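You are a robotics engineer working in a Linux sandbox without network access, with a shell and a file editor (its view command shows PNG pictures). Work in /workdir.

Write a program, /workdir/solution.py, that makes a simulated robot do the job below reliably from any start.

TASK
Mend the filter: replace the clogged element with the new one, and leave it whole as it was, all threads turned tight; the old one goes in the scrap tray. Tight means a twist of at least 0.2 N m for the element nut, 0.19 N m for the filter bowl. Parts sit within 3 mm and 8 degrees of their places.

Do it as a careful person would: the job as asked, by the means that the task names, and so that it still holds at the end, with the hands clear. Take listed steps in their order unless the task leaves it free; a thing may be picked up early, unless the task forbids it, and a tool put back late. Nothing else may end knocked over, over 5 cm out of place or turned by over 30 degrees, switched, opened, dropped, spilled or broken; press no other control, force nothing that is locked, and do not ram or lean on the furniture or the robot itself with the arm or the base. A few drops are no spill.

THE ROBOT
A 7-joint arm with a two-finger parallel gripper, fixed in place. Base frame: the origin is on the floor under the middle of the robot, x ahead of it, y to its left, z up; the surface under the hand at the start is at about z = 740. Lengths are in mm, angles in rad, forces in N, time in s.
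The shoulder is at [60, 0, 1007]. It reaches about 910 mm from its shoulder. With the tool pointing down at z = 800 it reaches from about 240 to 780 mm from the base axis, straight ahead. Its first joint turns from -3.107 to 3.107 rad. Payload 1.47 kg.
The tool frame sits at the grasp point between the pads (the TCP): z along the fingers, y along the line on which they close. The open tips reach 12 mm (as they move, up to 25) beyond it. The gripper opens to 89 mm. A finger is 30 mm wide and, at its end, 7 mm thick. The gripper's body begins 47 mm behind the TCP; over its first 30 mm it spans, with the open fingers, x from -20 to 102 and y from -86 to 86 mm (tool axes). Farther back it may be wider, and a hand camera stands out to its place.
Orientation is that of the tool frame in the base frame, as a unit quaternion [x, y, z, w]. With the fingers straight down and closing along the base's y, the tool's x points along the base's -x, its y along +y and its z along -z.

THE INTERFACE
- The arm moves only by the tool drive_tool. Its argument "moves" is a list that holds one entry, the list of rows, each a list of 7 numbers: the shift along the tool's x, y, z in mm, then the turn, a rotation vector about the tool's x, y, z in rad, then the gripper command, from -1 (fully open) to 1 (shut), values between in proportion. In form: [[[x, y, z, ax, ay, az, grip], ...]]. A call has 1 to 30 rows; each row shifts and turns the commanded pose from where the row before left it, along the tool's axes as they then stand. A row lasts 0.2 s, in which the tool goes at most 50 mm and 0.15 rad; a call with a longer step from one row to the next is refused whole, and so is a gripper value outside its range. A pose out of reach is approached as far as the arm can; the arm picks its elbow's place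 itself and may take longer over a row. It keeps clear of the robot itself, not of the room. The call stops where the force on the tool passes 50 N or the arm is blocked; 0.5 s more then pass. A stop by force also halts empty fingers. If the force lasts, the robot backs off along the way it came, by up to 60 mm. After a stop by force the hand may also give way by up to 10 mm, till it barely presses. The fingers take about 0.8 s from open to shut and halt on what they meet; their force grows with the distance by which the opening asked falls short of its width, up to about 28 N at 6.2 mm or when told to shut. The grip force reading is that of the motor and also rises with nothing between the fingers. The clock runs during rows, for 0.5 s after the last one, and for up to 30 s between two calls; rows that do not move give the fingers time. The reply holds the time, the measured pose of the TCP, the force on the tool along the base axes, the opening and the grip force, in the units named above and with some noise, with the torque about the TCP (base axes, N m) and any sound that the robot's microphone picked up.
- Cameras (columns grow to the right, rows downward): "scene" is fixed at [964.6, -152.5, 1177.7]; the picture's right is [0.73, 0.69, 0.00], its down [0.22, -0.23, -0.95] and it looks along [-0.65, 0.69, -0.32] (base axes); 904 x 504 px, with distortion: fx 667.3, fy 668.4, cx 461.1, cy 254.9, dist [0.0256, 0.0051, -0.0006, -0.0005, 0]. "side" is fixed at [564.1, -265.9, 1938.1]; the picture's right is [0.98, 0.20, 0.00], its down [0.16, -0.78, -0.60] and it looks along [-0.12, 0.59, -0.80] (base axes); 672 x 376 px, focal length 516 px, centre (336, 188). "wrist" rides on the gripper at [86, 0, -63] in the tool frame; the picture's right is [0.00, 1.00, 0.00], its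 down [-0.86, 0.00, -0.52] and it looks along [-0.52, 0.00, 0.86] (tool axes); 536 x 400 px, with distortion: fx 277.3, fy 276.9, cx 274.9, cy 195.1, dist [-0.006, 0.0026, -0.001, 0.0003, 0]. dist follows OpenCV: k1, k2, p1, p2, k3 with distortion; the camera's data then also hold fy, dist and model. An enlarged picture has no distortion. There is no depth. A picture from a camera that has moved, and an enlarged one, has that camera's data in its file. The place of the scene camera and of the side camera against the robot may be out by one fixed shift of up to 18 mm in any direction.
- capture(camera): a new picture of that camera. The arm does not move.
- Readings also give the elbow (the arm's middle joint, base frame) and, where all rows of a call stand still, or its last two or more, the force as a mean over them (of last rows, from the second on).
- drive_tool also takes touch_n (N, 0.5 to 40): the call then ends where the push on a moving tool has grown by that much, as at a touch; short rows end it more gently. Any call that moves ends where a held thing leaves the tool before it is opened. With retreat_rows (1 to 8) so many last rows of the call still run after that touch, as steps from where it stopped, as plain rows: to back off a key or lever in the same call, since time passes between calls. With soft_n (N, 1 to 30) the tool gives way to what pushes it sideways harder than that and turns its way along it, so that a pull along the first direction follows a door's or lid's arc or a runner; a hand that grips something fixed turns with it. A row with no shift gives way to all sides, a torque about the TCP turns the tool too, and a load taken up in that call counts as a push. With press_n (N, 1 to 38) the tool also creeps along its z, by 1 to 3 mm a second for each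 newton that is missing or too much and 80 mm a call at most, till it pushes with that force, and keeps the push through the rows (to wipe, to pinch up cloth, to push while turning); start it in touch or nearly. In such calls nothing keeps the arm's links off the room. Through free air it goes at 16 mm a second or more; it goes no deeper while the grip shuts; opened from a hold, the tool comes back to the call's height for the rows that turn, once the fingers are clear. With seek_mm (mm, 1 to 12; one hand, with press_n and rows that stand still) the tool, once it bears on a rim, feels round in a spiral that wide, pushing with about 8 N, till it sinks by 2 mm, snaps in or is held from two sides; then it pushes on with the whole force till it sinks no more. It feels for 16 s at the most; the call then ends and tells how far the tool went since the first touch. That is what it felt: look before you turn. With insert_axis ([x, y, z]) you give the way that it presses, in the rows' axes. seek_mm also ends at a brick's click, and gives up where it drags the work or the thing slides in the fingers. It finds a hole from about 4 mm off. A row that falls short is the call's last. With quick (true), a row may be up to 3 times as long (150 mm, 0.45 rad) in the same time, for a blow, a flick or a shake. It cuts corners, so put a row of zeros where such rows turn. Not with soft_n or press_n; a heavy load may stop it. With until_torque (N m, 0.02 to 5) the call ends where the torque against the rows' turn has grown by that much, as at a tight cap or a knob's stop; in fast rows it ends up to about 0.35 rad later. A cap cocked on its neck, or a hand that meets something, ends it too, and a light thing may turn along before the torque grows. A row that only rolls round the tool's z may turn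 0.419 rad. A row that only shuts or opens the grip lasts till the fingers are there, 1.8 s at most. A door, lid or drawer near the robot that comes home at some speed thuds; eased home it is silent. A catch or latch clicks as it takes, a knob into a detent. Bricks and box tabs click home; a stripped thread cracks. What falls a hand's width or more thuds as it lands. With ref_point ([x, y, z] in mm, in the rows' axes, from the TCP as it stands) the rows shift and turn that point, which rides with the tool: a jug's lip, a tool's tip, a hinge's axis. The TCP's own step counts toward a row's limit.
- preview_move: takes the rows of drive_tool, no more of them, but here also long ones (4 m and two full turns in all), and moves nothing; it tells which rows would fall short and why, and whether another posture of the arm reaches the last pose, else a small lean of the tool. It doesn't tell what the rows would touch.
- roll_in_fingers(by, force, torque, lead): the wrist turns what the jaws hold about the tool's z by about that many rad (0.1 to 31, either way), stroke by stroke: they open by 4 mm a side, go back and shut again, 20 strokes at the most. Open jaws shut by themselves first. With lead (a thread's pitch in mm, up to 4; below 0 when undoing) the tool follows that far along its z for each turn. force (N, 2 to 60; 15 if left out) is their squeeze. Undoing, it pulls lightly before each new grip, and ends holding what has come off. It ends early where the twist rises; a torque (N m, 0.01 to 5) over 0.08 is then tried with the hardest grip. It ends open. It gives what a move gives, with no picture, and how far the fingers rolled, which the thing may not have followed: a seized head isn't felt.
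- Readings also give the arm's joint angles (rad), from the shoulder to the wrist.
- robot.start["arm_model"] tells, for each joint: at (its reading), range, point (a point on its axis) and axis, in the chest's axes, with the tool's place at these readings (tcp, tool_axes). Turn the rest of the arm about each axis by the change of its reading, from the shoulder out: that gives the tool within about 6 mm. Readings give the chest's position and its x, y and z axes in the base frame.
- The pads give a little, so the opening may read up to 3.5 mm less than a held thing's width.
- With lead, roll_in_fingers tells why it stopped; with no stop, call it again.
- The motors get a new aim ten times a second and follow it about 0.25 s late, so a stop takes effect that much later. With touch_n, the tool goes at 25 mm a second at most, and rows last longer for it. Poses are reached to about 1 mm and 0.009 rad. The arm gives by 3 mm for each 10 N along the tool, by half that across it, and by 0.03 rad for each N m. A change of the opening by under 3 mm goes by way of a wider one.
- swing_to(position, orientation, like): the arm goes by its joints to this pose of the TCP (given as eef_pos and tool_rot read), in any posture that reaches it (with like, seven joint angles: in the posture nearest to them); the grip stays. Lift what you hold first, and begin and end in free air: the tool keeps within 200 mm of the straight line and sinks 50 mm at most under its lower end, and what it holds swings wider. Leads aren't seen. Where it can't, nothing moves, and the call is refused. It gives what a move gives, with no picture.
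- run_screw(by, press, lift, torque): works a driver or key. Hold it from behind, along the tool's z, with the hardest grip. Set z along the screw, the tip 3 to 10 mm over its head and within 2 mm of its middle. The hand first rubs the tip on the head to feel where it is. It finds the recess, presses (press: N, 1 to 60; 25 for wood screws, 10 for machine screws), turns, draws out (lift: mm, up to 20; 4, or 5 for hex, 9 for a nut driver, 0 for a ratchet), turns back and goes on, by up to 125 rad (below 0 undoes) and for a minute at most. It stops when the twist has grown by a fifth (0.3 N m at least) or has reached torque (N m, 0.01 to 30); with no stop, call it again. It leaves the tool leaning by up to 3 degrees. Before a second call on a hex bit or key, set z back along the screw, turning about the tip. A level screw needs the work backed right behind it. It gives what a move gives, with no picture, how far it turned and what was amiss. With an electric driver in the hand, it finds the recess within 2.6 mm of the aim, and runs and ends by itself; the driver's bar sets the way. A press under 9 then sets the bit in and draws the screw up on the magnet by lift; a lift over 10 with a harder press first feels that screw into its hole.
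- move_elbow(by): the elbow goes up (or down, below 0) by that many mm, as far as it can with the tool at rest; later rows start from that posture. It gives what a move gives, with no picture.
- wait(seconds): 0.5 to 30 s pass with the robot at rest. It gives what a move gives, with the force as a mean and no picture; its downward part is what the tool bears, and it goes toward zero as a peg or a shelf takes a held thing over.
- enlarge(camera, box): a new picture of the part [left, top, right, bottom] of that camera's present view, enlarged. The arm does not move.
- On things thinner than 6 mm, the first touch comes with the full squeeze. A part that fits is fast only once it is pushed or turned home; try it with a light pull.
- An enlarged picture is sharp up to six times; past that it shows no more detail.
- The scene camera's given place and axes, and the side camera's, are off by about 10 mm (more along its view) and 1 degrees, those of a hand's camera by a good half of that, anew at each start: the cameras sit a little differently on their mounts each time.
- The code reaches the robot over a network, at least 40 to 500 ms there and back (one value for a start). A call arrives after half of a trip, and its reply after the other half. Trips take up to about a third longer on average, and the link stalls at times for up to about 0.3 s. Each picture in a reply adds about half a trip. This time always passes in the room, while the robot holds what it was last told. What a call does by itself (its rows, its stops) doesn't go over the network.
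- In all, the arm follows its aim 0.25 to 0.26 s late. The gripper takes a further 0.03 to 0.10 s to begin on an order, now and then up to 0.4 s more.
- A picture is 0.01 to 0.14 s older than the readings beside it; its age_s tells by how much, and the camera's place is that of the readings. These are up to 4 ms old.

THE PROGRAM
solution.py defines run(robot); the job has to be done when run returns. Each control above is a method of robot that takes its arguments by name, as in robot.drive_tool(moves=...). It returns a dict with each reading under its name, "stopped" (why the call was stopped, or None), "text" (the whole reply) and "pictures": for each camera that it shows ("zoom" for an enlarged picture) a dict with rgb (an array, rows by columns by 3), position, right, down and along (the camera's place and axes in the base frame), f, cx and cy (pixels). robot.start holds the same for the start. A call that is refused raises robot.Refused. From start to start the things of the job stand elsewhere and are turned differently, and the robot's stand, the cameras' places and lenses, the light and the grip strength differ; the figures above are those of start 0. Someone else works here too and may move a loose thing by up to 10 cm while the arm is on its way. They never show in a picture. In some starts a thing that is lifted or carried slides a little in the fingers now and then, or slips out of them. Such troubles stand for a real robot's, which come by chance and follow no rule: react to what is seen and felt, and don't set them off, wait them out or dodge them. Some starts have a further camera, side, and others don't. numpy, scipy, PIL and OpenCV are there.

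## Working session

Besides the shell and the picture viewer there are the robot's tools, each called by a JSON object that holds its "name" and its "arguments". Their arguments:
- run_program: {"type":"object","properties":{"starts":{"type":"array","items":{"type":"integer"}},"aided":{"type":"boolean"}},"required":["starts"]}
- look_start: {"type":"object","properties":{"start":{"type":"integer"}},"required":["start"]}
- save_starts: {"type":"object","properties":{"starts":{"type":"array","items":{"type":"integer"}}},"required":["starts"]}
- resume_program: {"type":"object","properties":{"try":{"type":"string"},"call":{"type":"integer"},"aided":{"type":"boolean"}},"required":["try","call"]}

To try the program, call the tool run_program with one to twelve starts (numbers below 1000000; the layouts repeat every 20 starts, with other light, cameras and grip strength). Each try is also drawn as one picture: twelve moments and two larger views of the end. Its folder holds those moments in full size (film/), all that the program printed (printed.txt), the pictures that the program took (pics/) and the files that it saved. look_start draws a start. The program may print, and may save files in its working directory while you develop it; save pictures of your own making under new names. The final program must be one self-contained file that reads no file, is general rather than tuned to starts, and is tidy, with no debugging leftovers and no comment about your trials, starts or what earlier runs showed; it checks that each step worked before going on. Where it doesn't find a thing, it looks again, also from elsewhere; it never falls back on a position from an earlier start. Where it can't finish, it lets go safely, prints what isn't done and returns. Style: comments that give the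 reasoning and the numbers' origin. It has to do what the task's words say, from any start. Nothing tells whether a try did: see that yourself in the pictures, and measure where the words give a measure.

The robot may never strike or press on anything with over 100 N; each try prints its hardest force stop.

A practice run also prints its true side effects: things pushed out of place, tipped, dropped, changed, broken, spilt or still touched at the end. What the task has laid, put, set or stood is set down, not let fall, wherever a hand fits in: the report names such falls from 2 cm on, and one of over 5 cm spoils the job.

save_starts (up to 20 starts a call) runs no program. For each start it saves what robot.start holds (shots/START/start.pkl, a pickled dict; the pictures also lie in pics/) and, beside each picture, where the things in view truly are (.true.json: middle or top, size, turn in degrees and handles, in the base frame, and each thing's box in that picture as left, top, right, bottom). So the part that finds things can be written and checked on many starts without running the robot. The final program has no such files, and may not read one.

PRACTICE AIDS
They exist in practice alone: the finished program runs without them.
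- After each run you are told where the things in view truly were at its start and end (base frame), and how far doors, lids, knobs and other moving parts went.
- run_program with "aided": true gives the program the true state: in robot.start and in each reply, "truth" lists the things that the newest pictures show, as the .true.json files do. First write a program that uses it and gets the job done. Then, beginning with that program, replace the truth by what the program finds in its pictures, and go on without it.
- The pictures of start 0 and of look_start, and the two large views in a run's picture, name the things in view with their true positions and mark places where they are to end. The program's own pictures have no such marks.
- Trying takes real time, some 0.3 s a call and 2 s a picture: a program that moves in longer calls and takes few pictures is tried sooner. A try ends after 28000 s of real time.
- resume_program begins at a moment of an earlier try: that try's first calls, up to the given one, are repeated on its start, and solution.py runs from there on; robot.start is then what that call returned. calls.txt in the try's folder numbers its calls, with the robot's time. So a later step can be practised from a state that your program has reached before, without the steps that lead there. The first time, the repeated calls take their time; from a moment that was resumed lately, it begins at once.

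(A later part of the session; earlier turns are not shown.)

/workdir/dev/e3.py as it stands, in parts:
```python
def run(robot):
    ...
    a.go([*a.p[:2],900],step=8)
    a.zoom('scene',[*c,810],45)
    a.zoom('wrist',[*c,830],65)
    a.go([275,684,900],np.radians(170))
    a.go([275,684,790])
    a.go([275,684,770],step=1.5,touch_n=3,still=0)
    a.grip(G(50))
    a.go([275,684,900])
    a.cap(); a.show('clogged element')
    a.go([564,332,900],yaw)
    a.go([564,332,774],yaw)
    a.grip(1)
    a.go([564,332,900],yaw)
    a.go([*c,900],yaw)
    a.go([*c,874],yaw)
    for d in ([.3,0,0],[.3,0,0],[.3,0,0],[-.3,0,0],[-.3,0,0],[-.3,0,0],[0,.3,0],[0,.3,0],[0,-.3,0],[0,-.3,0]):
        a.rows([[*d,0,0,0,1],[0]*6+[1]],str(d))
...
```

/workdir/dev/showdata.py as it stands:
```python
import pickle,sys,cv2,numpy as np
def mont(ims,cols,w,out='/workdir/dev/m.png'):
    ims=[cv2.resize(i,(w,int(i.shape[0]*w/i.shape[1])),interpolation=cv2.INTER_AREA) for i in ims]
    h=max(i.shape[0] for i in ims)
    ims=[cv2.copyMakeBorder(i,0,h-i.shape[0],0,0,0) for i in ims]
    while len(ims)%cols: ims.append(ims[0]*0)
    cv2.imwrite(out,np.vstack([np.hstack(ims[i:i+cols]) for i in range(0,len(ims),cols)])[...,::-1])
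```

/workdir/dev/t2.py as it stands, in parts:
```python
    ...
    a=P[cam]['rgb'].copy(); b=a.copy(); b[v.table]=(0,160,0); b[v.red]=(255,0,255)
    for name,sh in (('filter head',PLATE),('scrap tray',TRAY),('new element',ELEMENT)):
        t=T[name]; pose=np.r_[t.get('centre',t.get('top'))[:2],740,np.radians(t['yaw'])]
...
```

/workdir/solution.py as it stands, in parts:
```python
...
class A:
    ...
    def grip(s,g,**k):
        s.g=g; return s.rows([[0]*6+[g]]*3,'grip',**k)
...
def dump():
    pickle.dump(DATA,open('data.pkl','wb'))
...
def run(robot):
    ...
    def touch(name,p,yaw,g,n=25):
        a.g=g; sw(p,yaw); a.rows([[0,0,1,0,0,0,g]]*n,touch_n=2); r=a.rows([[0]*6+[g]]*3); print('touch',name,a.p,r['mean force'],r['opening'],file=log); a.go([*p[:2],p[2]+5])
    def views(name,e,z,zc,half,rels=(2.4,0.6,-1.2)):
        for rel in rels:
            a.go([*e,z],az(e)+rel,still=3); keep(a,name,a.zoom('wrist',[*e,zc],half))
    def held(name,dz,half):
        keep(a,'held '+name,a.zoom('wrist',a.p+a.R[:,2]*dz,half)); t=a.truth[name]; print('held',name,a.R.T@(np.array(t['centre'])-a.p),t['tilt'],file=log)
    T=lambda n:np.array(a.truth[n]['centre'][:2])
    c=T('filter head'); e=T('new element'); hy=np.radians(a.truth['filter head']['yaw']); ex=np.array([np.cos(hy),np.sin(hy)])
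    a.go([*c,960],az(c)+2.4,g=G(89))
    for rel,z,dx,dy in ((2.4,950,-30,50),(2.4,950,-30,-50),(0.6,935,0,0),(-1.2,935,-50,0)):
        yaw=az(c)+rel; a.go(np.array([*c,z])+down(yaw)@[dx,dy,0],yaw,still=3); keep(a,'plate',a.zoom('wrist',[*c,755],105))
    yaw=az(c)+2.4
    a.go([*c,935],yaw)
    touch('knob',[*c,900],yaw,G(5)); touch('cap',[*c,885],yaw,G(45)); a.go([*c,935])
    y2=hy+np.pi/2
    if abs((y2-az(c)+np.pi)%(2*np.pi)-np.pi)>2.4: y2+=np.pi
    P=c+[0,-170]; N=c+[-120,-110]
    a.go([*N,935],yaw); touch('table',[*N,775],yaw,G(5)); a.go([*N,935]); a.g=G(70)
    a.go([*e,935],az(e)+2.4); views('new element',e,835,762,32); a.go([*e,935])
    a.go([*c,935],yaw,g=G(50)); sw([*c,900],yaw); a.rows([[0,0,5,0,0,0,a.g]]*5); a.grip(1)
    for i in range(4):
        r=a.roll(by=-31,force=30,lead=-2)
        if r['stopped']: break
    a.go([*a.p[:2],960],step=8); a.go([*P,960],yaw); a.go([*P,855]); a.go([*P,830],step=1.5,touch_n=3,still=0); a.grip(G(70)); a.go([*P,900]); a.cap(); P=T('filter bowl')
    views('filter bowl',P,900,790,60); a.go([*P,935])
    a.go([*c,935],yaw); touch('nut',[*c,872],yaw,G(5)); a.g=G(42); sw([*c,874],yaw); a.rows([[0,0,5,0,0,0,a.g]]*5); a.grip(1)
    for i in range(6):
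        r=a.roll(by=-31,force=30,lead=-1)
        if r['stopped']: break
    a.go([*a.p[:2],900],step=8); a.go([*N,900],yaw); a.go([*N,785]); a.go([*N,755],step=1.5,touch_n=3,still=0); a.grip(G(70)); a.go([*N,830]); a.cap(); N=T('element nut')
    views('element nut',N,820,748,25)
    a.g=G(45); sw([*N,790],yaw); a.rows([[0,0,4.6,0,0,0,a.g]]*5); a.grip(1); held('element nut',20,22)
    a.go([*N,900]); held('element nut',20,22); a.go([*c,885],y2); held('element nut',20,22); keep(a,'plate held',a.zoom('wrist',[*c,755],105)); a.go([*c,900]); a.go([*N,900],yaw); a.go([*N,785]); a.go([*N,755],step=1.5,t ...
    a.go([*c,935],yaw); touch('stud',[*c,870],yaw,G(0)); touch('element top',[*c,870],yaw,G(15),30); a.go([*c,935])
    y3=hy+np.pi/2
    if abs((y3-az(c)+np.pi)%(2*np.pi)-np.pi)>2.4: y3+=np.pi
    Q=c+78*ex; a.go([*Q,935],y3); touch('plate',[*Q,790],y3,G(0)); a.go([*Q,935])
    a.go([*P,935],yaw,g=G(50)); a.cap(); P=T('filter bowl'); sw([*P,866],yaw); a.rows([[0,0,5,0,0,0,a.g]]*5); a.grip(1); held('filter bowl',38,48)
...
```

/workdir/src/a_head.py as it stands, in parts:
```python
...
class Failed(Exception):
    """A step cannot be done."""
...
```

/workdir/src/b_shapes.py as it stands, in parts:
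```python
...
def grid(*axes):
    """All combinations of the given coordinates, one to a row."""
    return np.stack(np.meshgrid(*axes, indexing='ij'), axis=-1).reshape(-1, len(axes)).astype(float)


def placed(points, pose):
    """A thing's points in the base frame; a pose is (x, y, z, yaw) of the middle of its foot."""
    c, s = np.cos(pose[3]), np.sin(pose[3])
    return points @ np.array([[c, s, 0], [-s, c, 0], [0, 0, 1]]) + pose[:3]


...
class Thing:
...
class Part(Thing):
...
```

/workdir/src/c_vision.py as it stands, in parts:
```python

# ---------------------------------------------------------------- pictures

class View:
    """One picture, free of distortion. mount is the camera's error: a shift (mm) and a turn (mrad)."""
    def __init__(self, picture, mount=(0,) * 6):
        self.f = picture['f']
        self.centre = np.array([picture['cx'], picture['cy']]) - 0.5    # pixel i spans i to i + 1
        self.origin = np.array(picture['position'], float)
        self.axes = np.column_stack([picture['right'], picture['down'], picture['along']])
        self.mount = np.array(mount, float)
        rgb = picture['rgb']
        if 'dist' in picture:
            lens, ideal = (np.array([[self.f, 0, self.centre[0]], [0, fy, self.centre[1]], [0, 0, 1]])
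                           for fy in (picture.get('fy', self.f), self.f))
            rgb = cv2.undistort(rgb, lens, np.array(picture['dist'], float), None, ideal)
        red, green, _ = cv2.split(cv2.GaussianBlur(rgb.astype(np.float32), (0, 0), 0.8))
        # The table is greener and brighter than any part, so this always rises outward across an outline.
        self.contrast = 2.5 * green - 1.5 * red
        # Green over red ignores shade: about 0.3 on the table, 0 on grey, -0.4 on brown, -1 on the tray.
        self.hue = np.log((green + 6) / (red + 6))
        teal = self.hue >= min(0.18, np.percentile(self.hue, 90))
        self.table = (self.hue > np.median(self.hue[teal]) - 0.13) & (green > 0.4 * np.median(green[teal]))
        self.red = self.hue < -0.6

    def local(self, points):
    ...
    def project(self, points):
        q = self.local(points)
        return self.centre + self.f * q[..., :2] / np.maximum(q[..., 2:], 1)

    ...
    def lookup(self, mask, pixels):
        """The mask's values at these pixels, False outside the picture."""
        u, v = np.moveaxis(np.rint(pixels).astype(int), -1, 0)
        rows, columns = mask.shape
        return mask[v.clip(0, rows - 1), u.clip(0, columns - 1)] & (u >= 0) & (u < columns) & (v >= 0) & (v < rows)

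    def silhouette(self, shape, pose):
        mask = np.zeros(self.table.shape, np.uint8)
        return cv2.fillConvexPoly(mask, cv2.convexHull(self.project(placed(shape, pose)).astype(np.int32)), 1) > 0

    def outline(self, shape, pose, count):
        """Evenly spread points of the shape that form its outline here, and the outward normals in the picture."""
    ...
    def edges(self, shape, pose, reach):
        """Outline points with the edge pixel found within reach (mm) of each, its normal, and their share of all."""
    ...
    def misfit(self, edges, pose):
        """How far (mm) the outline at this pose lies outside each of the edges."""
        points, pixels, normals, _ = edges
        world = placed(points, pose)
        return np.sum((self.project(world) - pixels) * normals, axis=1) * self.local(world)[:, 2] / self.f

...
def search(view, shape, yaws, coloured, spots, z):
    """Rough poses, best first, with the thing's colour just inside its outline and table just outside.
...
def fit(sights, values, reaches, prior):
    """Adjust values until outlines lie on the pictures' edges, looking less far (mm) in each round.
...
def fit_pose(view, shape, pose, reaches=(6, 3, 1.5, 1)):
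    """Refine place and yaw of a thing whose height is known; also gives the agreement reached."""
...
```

View /workdir/dev/m.png

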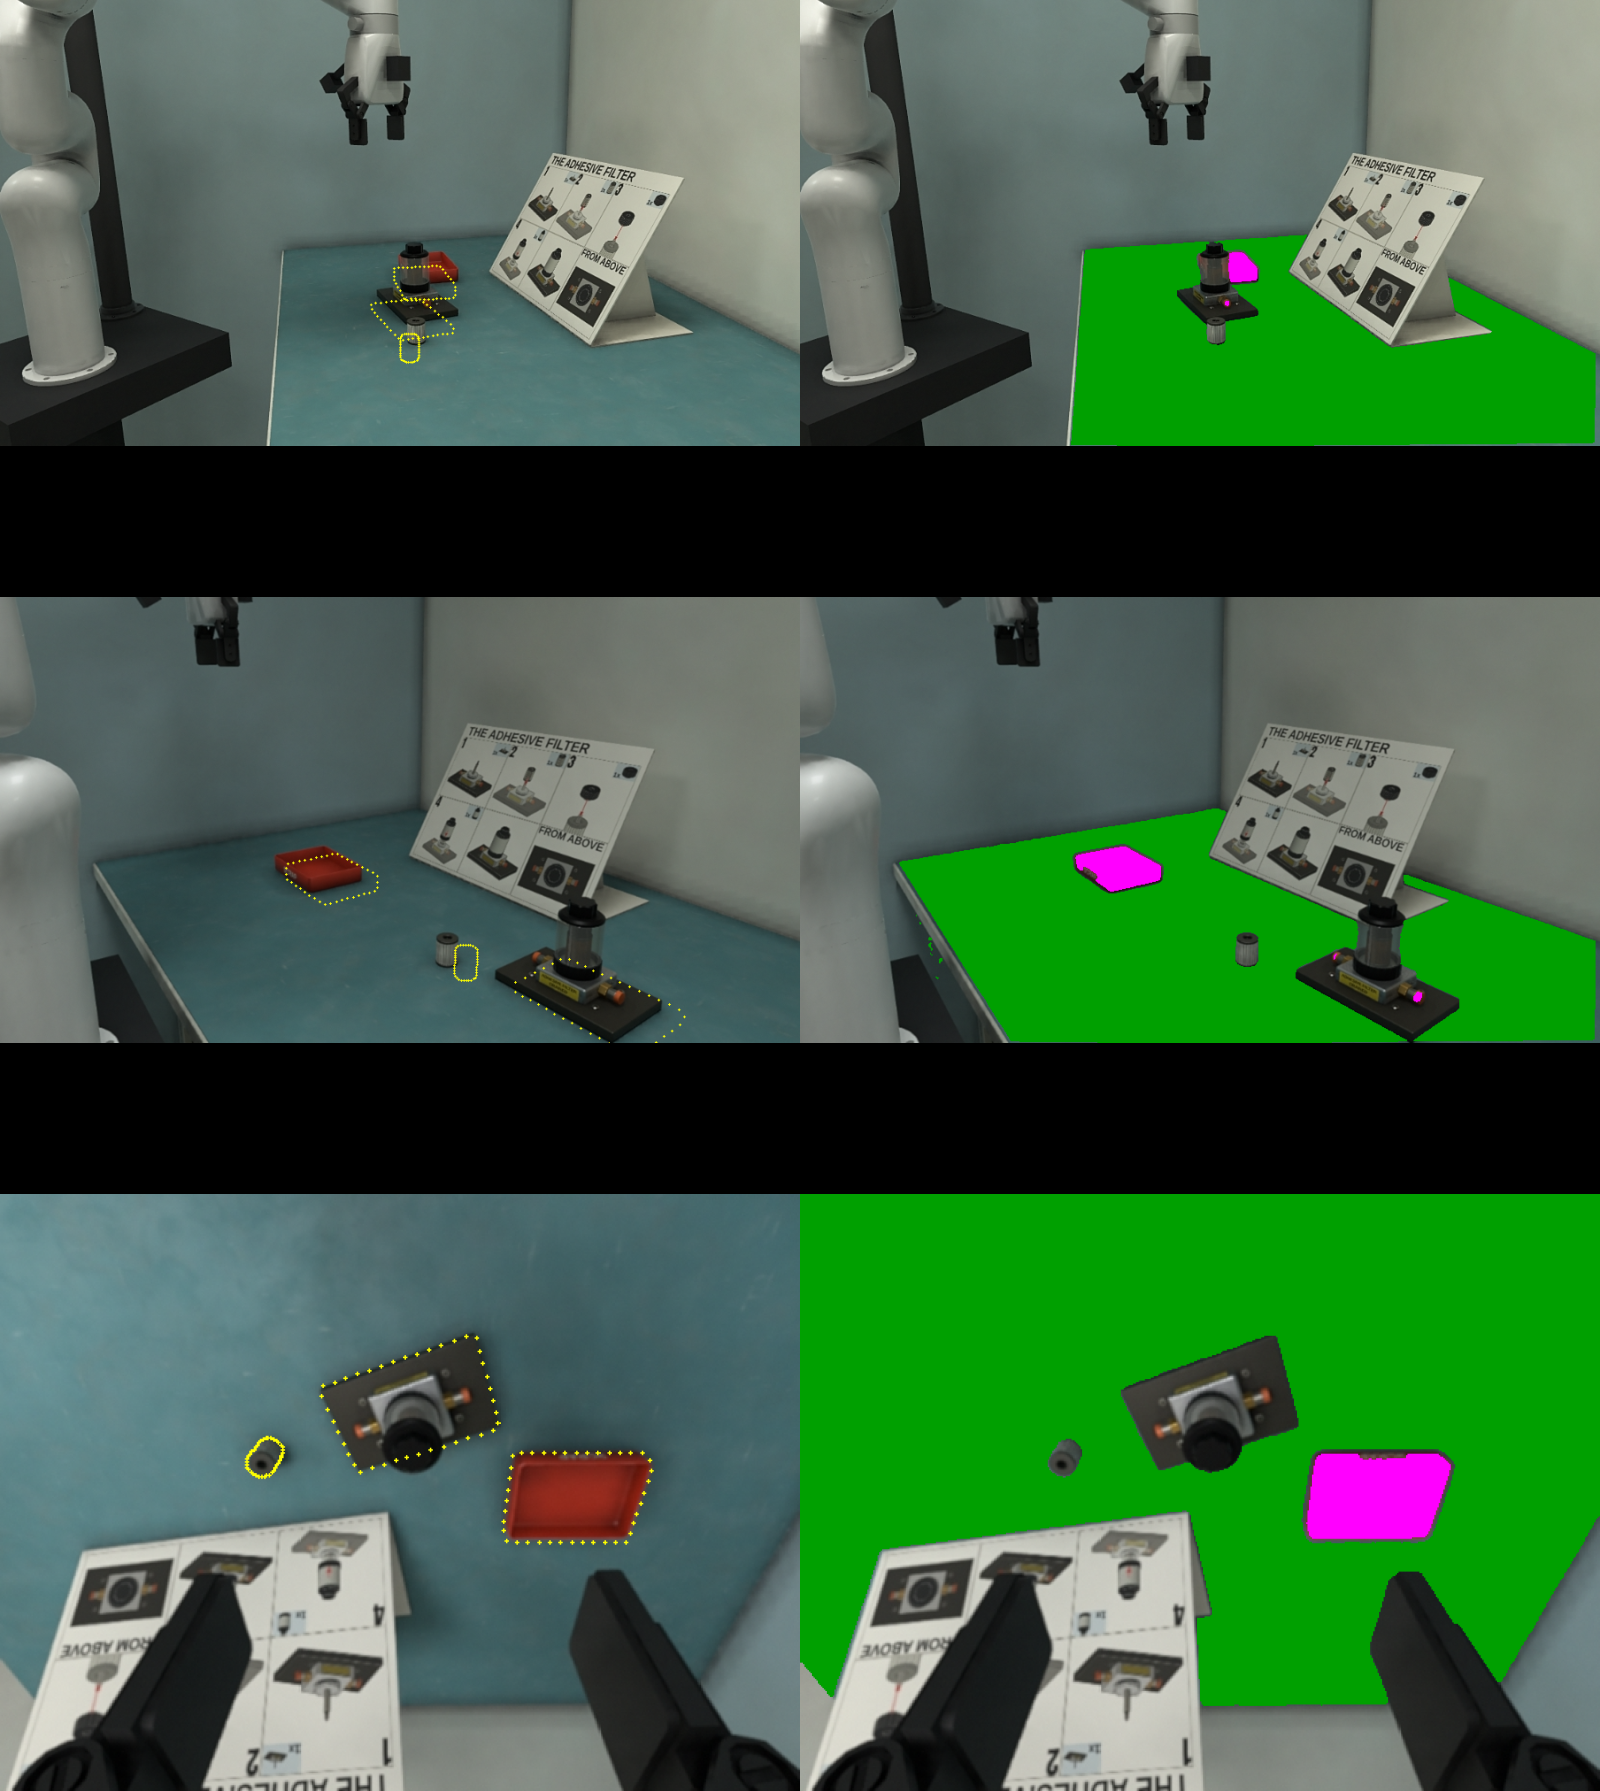

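```bash
cd /workdir; python - <<'E'
s=open('src/c_vision.py').read()
s=s.replace("""        self.red = self.hue < -0.6
""","""        self.red = cv2.blur((self.hue < -0.6).astype(np.float32), (9, 9)) > 0.15    # grown to its blurred rim
""")
open('src/c_vision.py','w').write(s)
E
cat > src/d_arm.py <<'E'

# ---------------------------------------------------------------- the arm

SHOULDER = np.array([60, 0])
TIP = 25            # how far the fingertips reach past the TCP at openings under 45 mm
TURN = 2.4          # the hand's usual turn: camera toward the robot, wrist 0.7 rad short of its limit


def polar(position):
    """Distance and bearing from the axis of the arm's first joint."""
    x, y = np.moveaxis(np.asarray(position)[..., :2] - SHOULDER, -1, 0)
    return np.hypot(x, y), np.arctan2(y, x)


def cartesian(radius, bearing):
    return SHOULDER + radius * np.array([np.cos(bearing), np.sin(bearing)])


def wrapped(angle):
    return (angle + np.pi) % (2 * np.pi) - np.pi


def hand_axes(position, turn, lean=0):
    """Tool axes: fingers down, camera side turned from 'away from the robot', then raised by lean."""
    return Rotation.from_euler('ZXY', [polar(position)[1] + turn, np.pi, lean]).as_matrix()


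def farthest(z):
    """Reach with the fingers down: the stretched arm is a 649 mm arc, 76 mm out, about z = 760."""
    return 70 + np.sqrt(max(649 ** 2 - (z - 760) ** 2, 0))


class Arm:
    def __init__(self, robot):
        self.robot = robot
        self.grip = -1
        self.held = None
        self.mount = np.zeros(6)
        self.read(robot.start)
        # The hand camera in the tool frame, to aim enlargements without taking a picture first.
        view = View(robot.start['pictures']['wrist'])
        self.eye = (self.axes.T @ (view.origin - self.position), self.axes.T @ view.axes)
        self.lens = (view.f, view.centre, np.array(view.table.shape[::-1]))

    def read(self, reply):
        self.position = np.array(reply['eef_pos'], float)
        self.axes = Rotation.from_quat(reply['tool_rot']).as_matrix()
        self.joints = list(reply['joint angles'])
        self.opening = reply['opening']
        self.moment = reply['moment'][2]
        turn = np.arctan2(self.axes[0, 1], -self.axes[1, 1]) - polar(self.position)[1]
        self.turn = wrapped(turn + self.joints[6]) - self.joints[6]     # unwrapped as the wrist joint is
        self.lean = np.arctan2(self.axes[2, 0], -self.axes[2, 2])
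        return reply.get('stopped') or ''

    def drive(self, steps, **options):
        """Run rows of (shift, turn) with the present grip. True if something stopped them."""
        stopped = False
        for first in range(0, len(steps), 30):
            rows = [[float(x) for x in step] + [self.grip] for step in steps[first:first + 30]]
            stopped = bool(self.read(self.robot.drive_tool(moves=[rows], **options)))
            if stopped:
                # Gives the fingers time to shut, should it have been a part slipping out.
                self.read(self.robot.drive_tool(moves=[[[0] * 6 + [self.grip]] * 2]))
                break
        self.check_hold()
        return stopped

    def check_hold(self):
        if self.held and self.opening < self.held.width - 6:
            self.held = None
            raise Slipped

    def move(self, position, turn=None, lean=0, step=40, **options):
        """Go on an arc about the robot, as near as the reach allows. True if something stopped it."""
        radius, bearing = polar(position)
        first = np.r_[polar(self.position), self.position[2], self.turn, self.lean]
        last = np.r_[radius if lean else min(radius, farthest(position[2])), bearing, position[2],
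                     self.turn if turn is None else turn, lean]
        change = np.abs(last - first)
        length = np.linalg.norm(change[:3] * [1, max(first[0], last[0]), 1])
        count = int(max(length / step, (change[1] + change[3] + change[4]) / 0.14)) + 1
        here, axes, steps = self.position, self.axes, []
        for radius, bearing, z, turn, lean in np.linspace(first, last, count + 1)[1:]:
            there = np.r_[cartesian(radius, bearing), z]
            turned = hand_axes(there, turn, lean)
            steps.append(np.r_[axes.T @ (there - here), Rotation.from_matrix(axes.T @ turned).as_rotvec()])
            here, axes = there, turned
        return self.drive(steps + [np.zeros(6)] * 2, **options)

    def rise(self, z):
        if self.position[2] < z - 5:
            self.move(np.r_[self.position[:2], z], lean=self.lean if abs(self.lean) > 0.1 else 0, step=20)

    def travel(self, position, turn):
        """Up first, then across."""
        self.rise(position[2])
        if self.move(position, turn):
            raise Failed('the arm was stopped on its way')

    def settle(self, position, turn):
        """Reach a nearby pose exactly: rows end up to 4 mm off, a move by the joints within 0.3 mm."""
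        if self.move(position, turn, touch_n=5):
            return False
        orientation = Rotation.from_matrix(hand_axes(position, turn)).as_quat()
        try:
            self.read(self.robot.swing_to(position=[float(x) for x in position], orientation=orientation.tolist(),
                                          like=self.joints))
        except self.robot.Refused:
            pass        # the check below decides whether the rows came close enough
        self.check_hold()
        return np.linalg.norm(self.position - position) < 2

    def slide(self, z, speed=25, touch=4):
        """Go straight up or down to z, in mm a second, and stop at a touch. True if it touched."""
        shift = self.axes.T @ [0, 0, z - self.position[2]]
        count = int(np.linalg.norm(shift) / (0.2 * speed)) + 1
        return self.drive([np.r_[shift / count, 0, 0, 0]] * count, touch_n=touch)

    def land(self, z, above=10, below=8):
        """Go down to a contact expected at z, slowly from a little above it. True if it touched."""
        return (self.position[2] > z + above + 3 and self.slide(z + above)) or self.slide(z - below, speed=7, touch=3)

    def open(self, width):
        self.held = None
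        self.grip = 1 - 2 * min(width, 89) / 89
        self.drive([np.zeros(6)] * 2)

    def shut(self, width):
        """Grip hard. True if what is between the fingers has that width; the pads give up to 3.5 mm."""
        self.grip = 1
        self.drive([np.zeros(6)] * 2)
        return abs(self.opening - width) < 3.5

    def roll(self, by, pitch):
        """Turn a threaded part stroke by stroke; gives the reason why that ended early, if it did."""
        self.held = None
        stopped = self.read(self.robot.roll_in_fingers(by=by, force=30, lead=float(np.sign(by) * pitch)))
        self.grip = 1 if 'still held' in stopped else 1 - 2 * self.opening / 89
        return stopped

    def twist(self, readings):
        """Mean twist in the sense of tightening; a single reading is good to about 0.04 N m."""
        moments = [self.moment]
        while len(moments) < readings:
            self.drive([np.zeros(6)])
            moments.append(self.moment)
        return np.mean(moments)

    def look(self):
        return View(self.robot.capture(camera='wrist')['pictures']['wrist'], self.mount)

    def look_closely(self, points):
        """An enlarged picture of these points, with room for 12 mm of error in their place."""
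        (place, axes), (f, centre, size) = self.eye, self.lens
        q = ((points - self.position) @ self.axes - place) @ axes
        depth = np.maximum(q[:, 2:], 20)
        pixels, room = centre + f * q[:, :2] / depth, 12 * f / depth
        low = np.clip((pixels - room).min(axis=0), 0, size - 40)
        high = np.clip((pixels + room).max(axis=0), low + 40, size)
        reply = self.robot.enlarge(camera='wrist', box=[int(x) for x in (*low, *high)])
        return View(reply['pictures']['zoom'], self.mount)

E
cat > src/e_job.py <<'E'

# ---------------------------------------------------------------- the job

CELL = 5            # of the map of bare table
TRIES = 5


class Job:
    def __init__(self, robot):
        self.robot = robot
        self.arm = Arm(robot)
        self.table = 740        # as the task gives it; a touch on the filter corrects it
        self.filter = Thing('filter', PLATE, PLATE)
        self.tray = Thing('scrap tray', TRAY, TRAY)
        self.bowl = Part('filter bowl', BOWL, CAP, width=34, hold=101, seat=34, pitch=2, entry=40, twist=0.19)
        self.nut = Part('element nut', NUT, NUT_FACE, width=26, hold=27, seat=82, pitch=1, entry=88, twist=0.2)
        self.old, self.new = (Part(name, ELEMENT, ELEMENT, width=29.5, hold=36, seat=44, entry=44)
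                              for name in ('clogged element', 'new element'))
        self.things = (self.filter, self.tray, self.bowl, self.nut, self.old, self.new)
        self.on_filter = {self.bowl, self.nut, self.old}
        self.side = np.arange(-900, 901, CELL)
        self.cells = grid(self.side, self.side, (0,))
        self.bare = np.zeros(len(self.cells), bool)

    # ------------------------------------------------------------ finding things

    def go_above(self, spot, turn=TURN, height=195):
        """At this height the fingers clear the whole filter, and the camera the leaning leaflet, at any turn."""
        if self.arm.held:
            height = max(160, self.arm.held.hold + STUD_TIP + 18)    # low, yet clear of stud and nut
        self.arm.travel(np.r_[spot[:2], self.table + height], turn)

    def mark_bare(self, view, mask):
        cells = self.cells + [0, 0, self.table]
        near = np.linalg.norm(cells - view.origin, axis=1) < 550    # further off, a small error reaches far
        self.bare |= near & view.lookup(mask, view.project(cells))

    def look(self):
        view = self.arm.look()
        self.mark_bare(view, cv2.morphologyEx(view.table.astype(np.uint8), cv2.MORPH_OPEN, np.ones((7, 7))) > 0)
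        return view

    def matches(self, view, thing):
        """Rough poses of what looks like the thing in this picture, best first."""
        spots = grid(*[np.arange(-800, 900, 48)] * 2)
        spots = spots[(polar(spots)[0] > 200) & (polar(spots)[0] < 800)]
        coloured, yaws = ~view.table, [0]
        if not isinstance(thing, Part):
            coloured, yaws = coloured & (view.red == (thing is self.tray)), np.arange(0, np.pi, np.pi / 20)
        taken = [other.pose for other in self.things if other is not thing and other.pose is not None]
        found = []
        for _, pose in search(view, thing.body, yaws, coloured, spots, self.table):
            if all(np.linalg.norm(pose[:2] - other[:2]) > 25 for other in taken + found):
                found.append(pose)
        return found

    def viewpoints(self, thing):
        """Where to look: its last place, where the fixed cameras see its like, then all over the table."""
        last = thing.pose
        if last is not None:
            yield last, TURN
        for camera in ('scene', 'side'):
            if camera in self.robot.start['pictures']:
                for pose in self.matches(View(self.robot.capture(camera=camera)['pictures'][camera]), thing)[:1]:
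                    yield pose, TURN
        if last is not None:
            yield last, -1.2
        middle = polar(self.robot.start['eef_pos'] if self.filter.pose is None else self.filter.pose)[1]
        for turn in (TURN, 0):
            for bearing in (0, 0.5, 1, -0.5, -1):
                yield cartesian(480, middle + bearing), turn

    def sightings(self, thing):
        """Rough poses of the thing, each seen from about above it."""
        for spot, turn in self.viewpoints(thing):
            self.go_above(spot, turn)
            view = self.look()
            for pose in self.matches(view, thing)[:3]:
                if np.linalg.norm(pose[:2] - self.arm.position[:2]) > 60:
                    self.go_above(pose, turn)
                    view = self.look()
                    again = [p for p in self.matches(view, thing) if np.linalg.norm(p[:2] - pose[:2]) < 60]
                    if not again:
                        continue
                    pose = again[0]
                yield view, pose
        raise Failed(f'the {thing.name} was not found')

    def find(self, thing):
        """Set the thing's pose from new pictures; a close look must show an outline of the right size."""
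        for view, pose in self.sightings(thing):
            if thing is not self.tray:      # its red is proof enough, and it has room to spare
                close = self.arm.look_closely(placed(thing.body, pose))
                pose, agreement = fit_pose(close, thing.rim, pose)
                if agreement < 0.4:
                    continue
                if thing in (self.old, self.new):
                    brown = np.mean(close.hue[close.silhouette(thing.body, pose)] < -0.3) > 0.05
                    if brown != (thing is self.old):
                        continue
            thing.pose = pose
            # What it hides counts as bare; room() adds its footprint again.
            self.mark_bare(view, cv2.dilate(view.silhouette(thing.body, pose).astype(np.uint8), np.ones((15, 15))) > 0)
            return

    def calibrate(self, views, pose):
        """Fit the filter's pose and the hand camera's mount together; plate and cap give two depths."""
        def sights(values):
            plate = np.r_[values[:2], self.table, values[2]]
            for view in views:
                view.mount = values[3:]
            return [(view, shape, at) for view in views
                    for shape, at in ((PLATE, plate), (CAP, plate + [0, 0, self.bowl.seat, 0]))]

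        spread = np.array([20, 20, 0.2, 6, 6, 6, 10, 10, 10])
        values = fit(sights, np.r_[pose[[0, 1, 3]], self.arm.mount], (14, 10, 6, 3, 1.5, 1), spread)
        if np.mean([view.agreement(shape, at) for view, shape, at in sights(values)]) < 0.6:
            return False
        self.filter.pose, self.arm.mount = np.r_[values[:2], self.table, values[2]], values[3:]
        return True

    def survey(self):
        """Find everything before taking the filter apart."""
        for _, pose in self.sightings(self.filter):
            views = []
            # Turning the hand parts the mount's error from the filter's place; shifting shows its tilt.
            for turn, shift in ((TURN, (0, 50, 0)), (TURN, (20, -50, 0)), (0.6, (0, 0, 0)), (-1.2, (0, 0, 0))):
                self.go_above(pose[:3] + hand_axes(pose, turn) @ shift, turn, height=205)
                self.look()
                views.append(self.arm.look_closely(placed(np.vstack([PLATE, BOWL + [0, 0, self.bowl.seat]]), pose)))
            if self.calibrate(views, pose):
                break
        foot = self.feel(self.bowl, slack=15)
        if foot is None:
            raise Failed('the filter is not where it was seen')
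        self.table += foot - self.bowl.seat
        self.calibrate(views, self.filter.pose)
        self.find(self.new)
        self.find(self.tray)

    # ------------------------------------------------------------ room on the table

    def room(self, points, but):
        """Distance from each point to the nearest thing, or to table that no picture has shown bare."""
        bare = self.bare.copy()
        for thing in self.things:
            if thing is not but and thing.pose is not None:
                own = placed(self.cells - thing.pose[:3], np.r_[0, 0, 0, -thing.pose[3]])
                bare &= (np.abs(own[:, :2]) > thing.body[:, :2].max(axis=0)).any(axis=1)
        distance = CELL * distance_transform_edt(bare.reshape(len(self.side), -1))
        return map_coordinates(distance, np.moveaxis((points[..., :2] - self.side[0]) / CELL, -1, 0), order=1)

    def best_turn(self, spot, opening, but):
        """The hand's turn that leaves most room, first for the fingers, then for body and camera."""
        fingers = grid((-16, 0, 16), (-opening / 2 - 10, opening / 2 + 10), (0,))
        body = np.vstack([grid((-20, 20), (-70, 70), (0,)), grid((60, 110), (-25, 25), (0,))])
        turns = np.arange(-TURN, TURN + 0.1, 0.2)
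        room = self.room(np.array([spot[:3] + np.vstack([fingers, body]) @ hand_axes(spot, turn).T for turn in turns]), but)
        score = 3 * room[:, :len(fingers)].min(axis=1).clip(0, 15) + room[:, len(fingers):].clip(0, 40).mean(axis=1)
        return turns[np.argmax(score - 0.3 * np.abs(turns - TURN))]

    def free_spot(self, part):
        """The spot nearest to the hand with room for it at any turn, else the roomiest in easy reach."""
        cells = self.cells[(polar(self.cells)[0] > 330) & (polar(self.cells)[0] < 620)]
        distance = np.linalg.norm(cells[:, :2] - self.arm.position[:2], axis=1)
        return cells[np.argmax(self.room(cells, part).clip(0, 100) - 0.1 * distance)]

    # ------------------------------------------------------------ handling parts

    def close_in(self, part, foot, turn):
        """Lower the open fingers round a standing part. True if nothing was in their way."""
        self.arm.open(part.width + 22)
        return (self.arm.settle(foot[:3] + [0, 0, part.height + TIP + 10], turn)
                and not self.arm.slide(foot[2] + part.hold))

    def offset_in_hand(self, part):
        """Where the part's axis lies between the fingers (tool x, y), or None if that can't be seen."""
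        pose = np.r_[self.arm.position + part.hold * self.arm.axes[:, 2], 0]
        fitted, agreement = fit_pose(self.arm.look_closely(placed(part.rim, pose)), part.rim, pose, (4, 2, 1))
        # The fingers hide up to three quarters of the outline.
        return (self.arm.axes.T @ (fitted - pose)[:3])[:2] if agreement > 0.15 else None

    def pick_up(self, part):
        for _ in range(TRIES):
            self.find(part)
            turn = self.best_turn(part.pose, part.width + 22, part)
            self.go_above(part.pose, turn)
            if self.close_in(part, part.pose, turn):
                # Someone may have moved it meanwhile. Along y the fingers centre it, along x they don't.
                offset = self.offset_in_hand(part)
                if offset is not None and (np.abs(offset) < [1.5, 4]).all() and self.arm.shut(part.width):
                    self.arm.held, self.offset = part, offset[0]
                    return
                self.arm.open(part.width + 22)
        raise Failed(f'the {part.name} could not be picked up')

    def set_down(self, spot, floor, but):
        """Stand the held part on a floor that high over the table. False if it met something else."""
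        part = self.arm.held
        turn = self.best_turn(spot, part.width + 16, but)
        self.go_above(spot, turn)
        z = self.table + floor + part.hold
        # A part that has slid in the fingers touches early, but not by as much as a thing in the way.
        if not self.arm.land(z) or self.arm.position[2] > z + 12:
            return False
        part.pose = np.r_[self.arm.position[:2], self.table + floor, 0]
        self.arm.open(part.width + 16)
        self.arm.slide(self.table + floor + part.height + TIP + 15)
        return True

    def park(self):
        for _ in range(TRIES):
            spot = self.free_spot(self.arm.held)
            if self.set_down(spot, 0, self.arm.held):
                return
            self.bare &= np.linalg.norm(self.cells - spot, axis=1) > 50
        raise Failed('no free place to set a part down')

    def scrap(self):
        self.find(self.tray)
        self.set_down(self.tray.pose, TRAY_FLOOR, self.tray)

    # ------------------------------------------------------------ at the filter

    def on_axis(self, height):
        return np.r_[self.filter.pose[:2], self.table + height]

    def feel(self, part, slack=2):
        """The height of the part's foot on the filter, by a touch on its top; None if it isn't there."""
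        if np.linalg.norm(self.arm.position[:2] - self.filter.pose[:2]) > 10:
            self.go_above(self.filter.pose)
        highest, lowest = part.entry + 7 + slack, part.seat - slack     # it may be perched on the stud's tip
        reach = part.height + TIP
        start = self.on_axis(max(highest + part.height, STUD_TIP) + TIP + 5)
        self.arm.rise(start[2])
        self.arm.open(14)       # wide enough to pass the stud, narrow enough to meet every part
        touched = self.arm.settle(start, TURN) and self.arm.slide(self.table + lowest + reach - 2, speed=7, touch=3)
        foot = self.arm.position[2] - reach - self.table
        self.arm.slide(start[2])
        return foot if touched and lowest < foot < highest else None

    def grip_on_filter(self, part, foot):
        if not (self.close_in(part, self.on_axis(foot), TURN) and self.arm.shut(part.width)):
            raise Failed(f'the {part.name} could not be gripped on the filter')

    def take_off(self, part):
        """Undo the part if it is threaded, and lift it clear. False if it isn't on the filter."""
        self.find(self.filter)
        for _ in range(8):      # one call undoes at least 2 turns; no thread is longer than 7
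            foot = self.feel(part)
            if foot is None:
                return False
            self.grip_on_filter(part, foot)
            # A slow pull stays far below the filter's weight.
            free = foot > part.entry - 1.5 and not self.arm.slide(self.arm.position[2] + 4, speed=3, touch=3)
            if free or not part.pitch or 'still held' in self.arm.roll(-31, part.pitch):
                self.arm.held, self.offset = part, 0
                if not self.arm.slide(self.table + STUD_TIP + 10 + part.hold, touch=5):
                    return True
            self.arm.open(part.width + 22)
        raise Failed(f'the {part.name} does not come off')

    def fetch(self, part):
        """Get the part into the hand, from wherever it is."""
        if self.arm.held is not part and not (part in self.on_filter and self.take_off(part)):
            self.pick_up(part)
        self.on_filter.discard(part)
        part.pose = None

    def lower_onto_filter(self, part):
        """Bring the held part down to its seat or the start of its thread. False if it didn't get there."""
        self.find(self.filter)
        offset = self.offset_in_hand(part)
        if offset is None or abs(offset[0] - self.offset) > 1:
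            return False
        start = self.on_axis(STUD_TIP + 8 + part.hold)
        if not self.arm.settle(start - offset[0] * hand_axes(start, TURN)[:, 0], TURN):
            return False
        z = self.table + part.entry + part.hold
        if self.arm.slide(z - 4, speed=8, touch=3) and self.arm.position[2] < z + 2.5:
            self.on_filter.add(part)
            return True
        self.arm.slide(start[2])
        return False

    def screw_home(self, part):
        """Run the held part down its thread. False if it doesn't catch or binds before its seat."""
        last = part.entry + 1
        for _ in range(8):
            stopped = self.arm.roll(31, part.pitch)
            self.arm.open(part.width + 22)
            foot = self.feel(part)
            if foot is None or (foot > part.seat + 1 and foot > last - 0.5):
                return False
            self.grip_on_filter(part, foot)
            if stopped and foot < part.seat + 1 and self.tighten(part):
                return True
            last = foot
        return False

    def tighten(self, part):
        """Turn on in small steps, reading the twist at rest, until it is well over what is asked."""
        rest = self.arm.twist(8)
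        best, turned_at_best = 0, 0
        for step in range(1, 75):       # 4.5 rad, which the wrist has left from TURN
            self.arm.drive([[0, 0, 0, 0, 0, 0.06], np.zeros(6)])
            twist = self.arm.twist(1) - rest
            if twist > max(best - 0.03, 0.8 * part.twist):
                twist = self.arm.twist(6) - rest
                if twist > best:
                    best, turned_at_best = twist, step
            # Weak fingers slip over the knurl short of the aim; after two more of its flats they'll do no better.
            if best > 1.7 * part.twist or (best > 1.2 * part.twist and step > turned_at_best + 21):
                print(f'{part.name}: tight at {best:.2f} N m')
                return True
        return False

    # ------------------------------------------------------------ the steps

    def remove(self, part):
        self.fetch(part)
        self.park()
        return True

    def discard(self, part):
        self.fetch(part)
        self.scrap()
        return self.arm.held is None

    def fit_on(self, part):
        self.fetch(part)
        if not self.lower_onto_filter(part):
            self.park()
            return False
        seated = part.pitch and self.screw_home(part)
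        self.arm.open(part.width + 22)
        if not part.pitch:
            foot = self.feel(part)
            seated = foot is not None and foot < part.seat + 1.5
        return seated

    def attempt(self, step, part):
        for _ in range(TRIES):
            try:
                if step(part):
                    return
            except Slipped:
                print(f'the {part.name} slipped out of the fingers')
                part.pose = np.r_[self.arm.position[:2], self.table, 0]
        raise Failed('too many tries')

    def withdraw(self):
        """Let go safely and take the hand well clear."""
        if self.arm.held:
            try:
                self.park()
            except (Failed, Slipped):
                pass
        self.arm.rise(self.table + 240)


def run(robot):
    job = Job(robot)
    steps = [('take off the filter bowl', job.remove, job.bowl),
             ('take off the element nut', job.remove, job.nut),
             ('put the clogged element in the scrap tray', job.discard, job.old),
             ('fit the new element', job.fit_on, job.new),
             ('tighten the element nut', job.fit_on, job.nut),
             ('tighten the filter bowl', job.fit_on, job.bowl)]
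    try:
        job.survey()
        while steps:
            job.attempt(*steps[0][1:])
            steps.pop(0)
        print('the filter is mended')
    except (Failed, robot.Refused) as trouble:
        print(f'stopped: {trouble}. Not done: ' + '; '.join(words for words, _, _ in steps))
    job.withdraw()
E
cat > dev/harness.py <<'E'


# ======================= development harness (never part of the final program)
import functools, pickle, traceback
np.set_printoptions(precision=2, suppress=True, linewidth=220)
_L = open('log.txt', 'w'); _S = dict(t=0, truth={}, depth=0, n=0, arm=None); _OV = []
def _log(*a): print(f"{_S['t']:6.1f}", '  ' * _S['depth'], *a, file=_L, flush=True)
def _short(x):
    if isinstance(x, Thing): return x.name
    if isinstance(x, View): return 'view'
    if isinstance(x, np.ndarray): return str(x) if x.size < 10 else 'arr'
    if isinstance(x, (list, tuple)): return '[' + ','.join(_short(y) for y in x[:4]) + ']'
    if isinstance(x, float): return f'{x:.2f}'
    return str(x)[:90]
def _wrap(cls, name, pre=True):
    f = getattr(cls, name)
    @functools.wraps(f)
    def g(self, *a, **k):
        s = name + '(' + ', '.join(_short(x) for x in a) + ')'
        if pre: _log(s)
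        _S['depth'] += 1
        try: r = f(self, *a, **k)
        except BaseException as e:
            _S['depth'] -= 1; _log(name, 'raised', repr(e)); raise
        _S['depth'] -= 1
        arm = self if isinstance(self, Arm) else self.arm
        extra = ''
        if name == 'find':
            t = _S['truth'].get({'filter': 'filter head'}.get(a[0].name, a[0].name)); extra = f'pose {a[0].pose}'
            if t: extra += f" err {a[0].pose[:2] - t.get('centre', t.get('top'))[:2]}"
        if name == 'calibrate': extra = f'mount {arm.mount} pose {self.filter.pose} table {self.table:.2f}'
        if name == 'offset_in_hand' and a[0].name in _S['truth']:
            t = _S['truth'][a[0].name]; extra = f"true {arm.axes.T @ (np.array(t['centre']) - arm.position) - [0, 0, a[0].hold - a[0].height / 2]} tilt {t['tilt']}"
        if name in ('settle', 'slide', 'shut', 'roll'): extra = f'p {arm.position} turn {arm.turn:.2f} tilt {arm.axes[:2, 2] * 1000} op {arm.opening} F {_S.get("F")}'
        if r is not None or extra: _log(name if pre else s, '->', _short(r), extra)
        return r
    setattr(cls, name, g)
for _n in _JOB_WRAP if '_JOB_WRAP' in globals() else 'survey find pick_up set_down take_off lower_onto_filter screw_home tighten attempt withdraw stand_up grasp_lying'.split():
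    if hasattr(Job, _n): _wrap(Job, _n)
for _n in 'calibrate feel offset_in_hand best_turn free_spot matches in_tray'.split():
    if hasattr(Job, _n): _wrap(Job, _n, False)
for _n in 'settle slide shut roll twist'.split(): _wrap(Arm, _n, False)
_agree = View.agreement
def _agreement(self, shape, pose, tolerance=0.4):
    r = _agree(self, shape, pose, tolerance); _log(f'agreement {r:.2f} #{_S["n"]}')
    im = self._rgb.copy(); e = self.edges(shape, pose, 3 * tolerance)
    for q in self.project(placed(self.outline(shape, pose, 96)[0], pose)): cv2.circle(im, tuple(int(x) for x in np.rint(q).clip(-999, 9999)), 1, (255, 0, 0), -1)
    for q in e[1][np.abs(self.misfit(e, pose)) < tolerance]: cv2.circle(im, tuple(int(x) for x in np.rint(q)), 1, (0, 255, 0), -1)
    cv2.putText(im, f"{_S['n']} t{_S['t']:.0f} {r:.2f}", (4, 20), 0, 0.7, (255, 255, 0), 2); _S['n'] += 1
    _OV.append(cv2.imencode('.jpg', im[..., ::-1])[1]); return r
View.agreement = _agreement
_vinit = View.__init__
def _init(self, picture, *a):
    _vinit(self, picture, *a); self._rgb = picture['rgb']
View.__init__ = _init
class _Spy:
    def __init__(s, r): s._r = r; s.start = r.start; s.Refused = r.Refused; s._see('start', r.start)
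    def _see(s, n, r):
        if 'time_s' in r: _S['t'] = r['time_s']
        if 'contact_force' in r: _S['F'] = r.get('mean force', r['contact_force'])
        for t in sorted(r.get('truth') or [], key=lambda t: 'centre' in t): _S['truth'][t['name']] = t
        known = ('time_s', 'eef_pos', 'tool_rot', 'contact_force', 'mean force', 'moment', 'opening', 'grasp_force', 'joint angles', 'elbow', 'joints allow', 'chest', 'stopped')
        extra = [l[:200] for l in r['text'].split('\n') if l and not l.startswith(known)] if n not in ('capture', 'enlarge', 'start') else []
        st = r.get('stopped')
        if extra or (st and 'force on the tool changed' not in st): _log('!!', n, st, extra)
    def __getattr__(s, n):
        f = getattr(s._r, n)
        def g(**k):
            r = f(**k); s._see(n, r); return r
        return g
_run = run
def run(robot):
    try: (_experiment if '_experiment' in globals() else _run)(_Spy(robot))
    except Exception: _log(traceback.format_exc()); raise
    finally: pickle.dump(_OV, open('ov.pkl', 'wb'))
E
cat > dev/build.sh <<'E'
#!/bin/bash
# build.sh            -> final program;  build.sh dev [extra files] -> with the logging harness
cd /workdir; cat src/[a-e]_*.py > solution.py
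if [ "$1" = dev ]; then shift; cat dev/harness.py "$@" >> solution.py; fi
python -c "import ast;ast.parse(open('solution.py').read())"
E
chmod +x dev/build.sh; dev/build.sh dev
cat > dev/ov.py <<'E'
import sys,pickle,cv2; sys.path.insert(0,'/workdir/dev')
from showdata import mont
O=pickle.load(open(sys.argv[1]+'/ov.pkl','rb')); idx=[int(x) for x in sys.argv[4:]] or range(len(O))
mont([cv2.imdecode(O[i],1)[...,::-1] for i in idx],int(sys.argv[2]),int(sys.argv[3]))
E
```

```text
(no output)
```

{"name": "run_program", "arguments": {"starts": [0,3,6,14], "aided": true}}

```text
start 0: the program ran to its end; ended at 954 s after 301 calls; force stops 0; side effects: none; picture: runs/013_start0/film.png
truly, at the start (base frame, mm): filter head middle [307.0, 389.0, 787.0], turned -11.0 degrees; new element middle [578.0, 382.0, 759.0], turned 43.0 degrees; element nut middle [307.0, 389.0, 829.0], turned -11.0 degrees; filter bowl middle [307.0, 389.0, 819.0], turned -11.0 degrees; clogged element middle [307.0, 389.0, 803.0], turned -11.0 degrees; scrap tray top [240.0, 648.0, 744.0], turned -45.0 degrees; scrap tray middle [240.0, 648.0, 755.0], turned -45.0 degrees
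truly, at the end (base frame, mm): filter head middle [307.0, 389.0, 787.0], turned -11.0 degrees; new element middle [488.0, 361.0, 759.0], turned -109.0 degrees; element nut middle [335.0, 231.0, 747.0], turned -60.0 degrees; filter bowl middle [377.0, 529.0, 785.0], turned -103.0 degrees; clogged element middle [239.0, 650.0, 763.0], turned -63.0 degrees; scrap tray top [240.0, 648.0, 744.0], turned -45.0 degrees; filter leaflet middle [712.0, 604.0, 873.0], turned -34.0 degrees; scrap tray middle [240.0, 648.0, 755.0], turned -45.0 degrees
stopped: too many tries. Not done: fit the new element; tighten the element nut; tighten the filter bowl

start 3: the program ran to its end; ended at 1029 s after 291 calls; force stops 0; side effects: none; picture: runs/013_start3/film.png
truly, at the start (base frame, mm): filter head middle [466.0, 45.0, 787.0], turned -71.0 degrees; new element middle [519.0, -120.0, 759.0], turned -152.0 degrees; element nut middle [466.0, 45.0, 829.0], turned -71.0 degrees; filter bowl middle [466.0, 45.0, 819.0], turned -71.0 degrees; clogged element middle [466.0, 45.0, 803.0], turned -71.0 degrees; scrap tray top [578.0, 239.0, 744.0], turned -90.0 degrees
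truly, at the end (base frame, mm): filter head middle [462.0, 43.0, 787.0], turned -65.0 degrees; new element middle [524.0, -130.0, 759.0], turned -136.0 degrees; element nut middle [371.0, -116.0, 747.0], turned -102.0 degrees; filter bowl middle [411.0, 220.0, 785.0], turned -67.0 degrees; clogged element middle [577.0, 234.0, 763.0], turned 95.0 degrees; scrap tray top [578.0, 239.0, 744.0], turned -90.0 degrees; filter leaflet middle [732.0, -181.0, 873.0], turned -82.0 degrees; scrap tray middle [578.0, 239.0, 755.0], turned -90.0 degrees
stopped: too many tries. Not done: fit the new element; tighten the element nut; tighten the filter bowl

start 6: the program ran to its end; ended at 963 s after 303 calls; force stops 0; side effects: none; picture: runs/013_start6/film.png
truly, at the start (base frame, mm): filter head middle [567.0, -2.0, 787.0], turned -90.0 degrees; new element middle [375.0, 191.0, 759.0], turned 46.0 degrees; element nut middle [567.0, -2.0, 829.0], turned -90.0 degrees; filter bowl middle [567.0, -2.0, 819.0], turned -90.0 degrees; clogged element middle [567.0, -2.0, 803.0], turned -90.0 degrees; scrap tray top [528.0, 339.0, 744.0], turned -90.0 degrees
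truly, at the end (base frame, mm): filter head middle [567.0, -2.0, 787.0], turned -90.0 degrees; new element middle [567.0, -2.0, 803.0], turned 176.0 degrees; element nut middle [566.0, -185.0, 747.0], turned 137.0 degrees; filter bowl middle [420.0, 1.0, 785.0], turned -67.0 degrees; clogged element middle [522.0, 344.0, 763.0], turned -52.0 degrees; scrap tray top [528.0, 339.0, 744.0], turned -90.0 degrees; filter leaflet middle [769.0, -17.0, 873.0], turned -96.0 degrees
stopped: too many tries. Not done: tighten the element nut; tighten the filter bowl

start 14: the program ran to its end; ended at 1429 s after 640 calls; force stops 0; side effects: none; picture: runs/013_start14/film.png
truly, at the start (base frame, mm): filter head middle [414.0, 400.0, 787.0], turned -126.0 degrees; new element middle [564.0, 332.0, 759.0], turned 11.0 degrees; element nut middle [414.0, 400.0, 829.0], turned -126.0 degrees; filter bowl middle [414.0, 400.0, 819.0], turned -126.0 degrees; clogged element middle [414.0, 400.0, 803.0], turned -126.0 degrees; scrap tray top [275.0, 684.0, 744.0], turned -45.0 degrees; filter leaflet middle [665.0, 523.0, 873.0], turned -44.0 degrees
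truly, at the end (base frame, mm): filter head middle [414.0, 400.0, 787.0], turned -127.0 degrees; new element middle [415.0, 399.0, 803.0], turned -152.0 degrees; element nut middle [414.0, 400.0, 829.0], turned -81.0 degrees; filter bowl middle [414.0, 400.0, 819.0], turned -76.0 degrees; clogged element middle [274.0, 672.0, 763.0], turned -103.0 degrees; scrap tray top [275.0, 684.0, 744.0], turned -45.0 degrees; filter leaflet middle [665.0, 523.0, 873.0], turned -44.0 degrees; scrap tray middle [275.0, 684.0, 755.0], turned -45.0 degrees
element nut: tight at 0.34 N m
filter bowl: tight at 0.45 N m
the filter is mended
```

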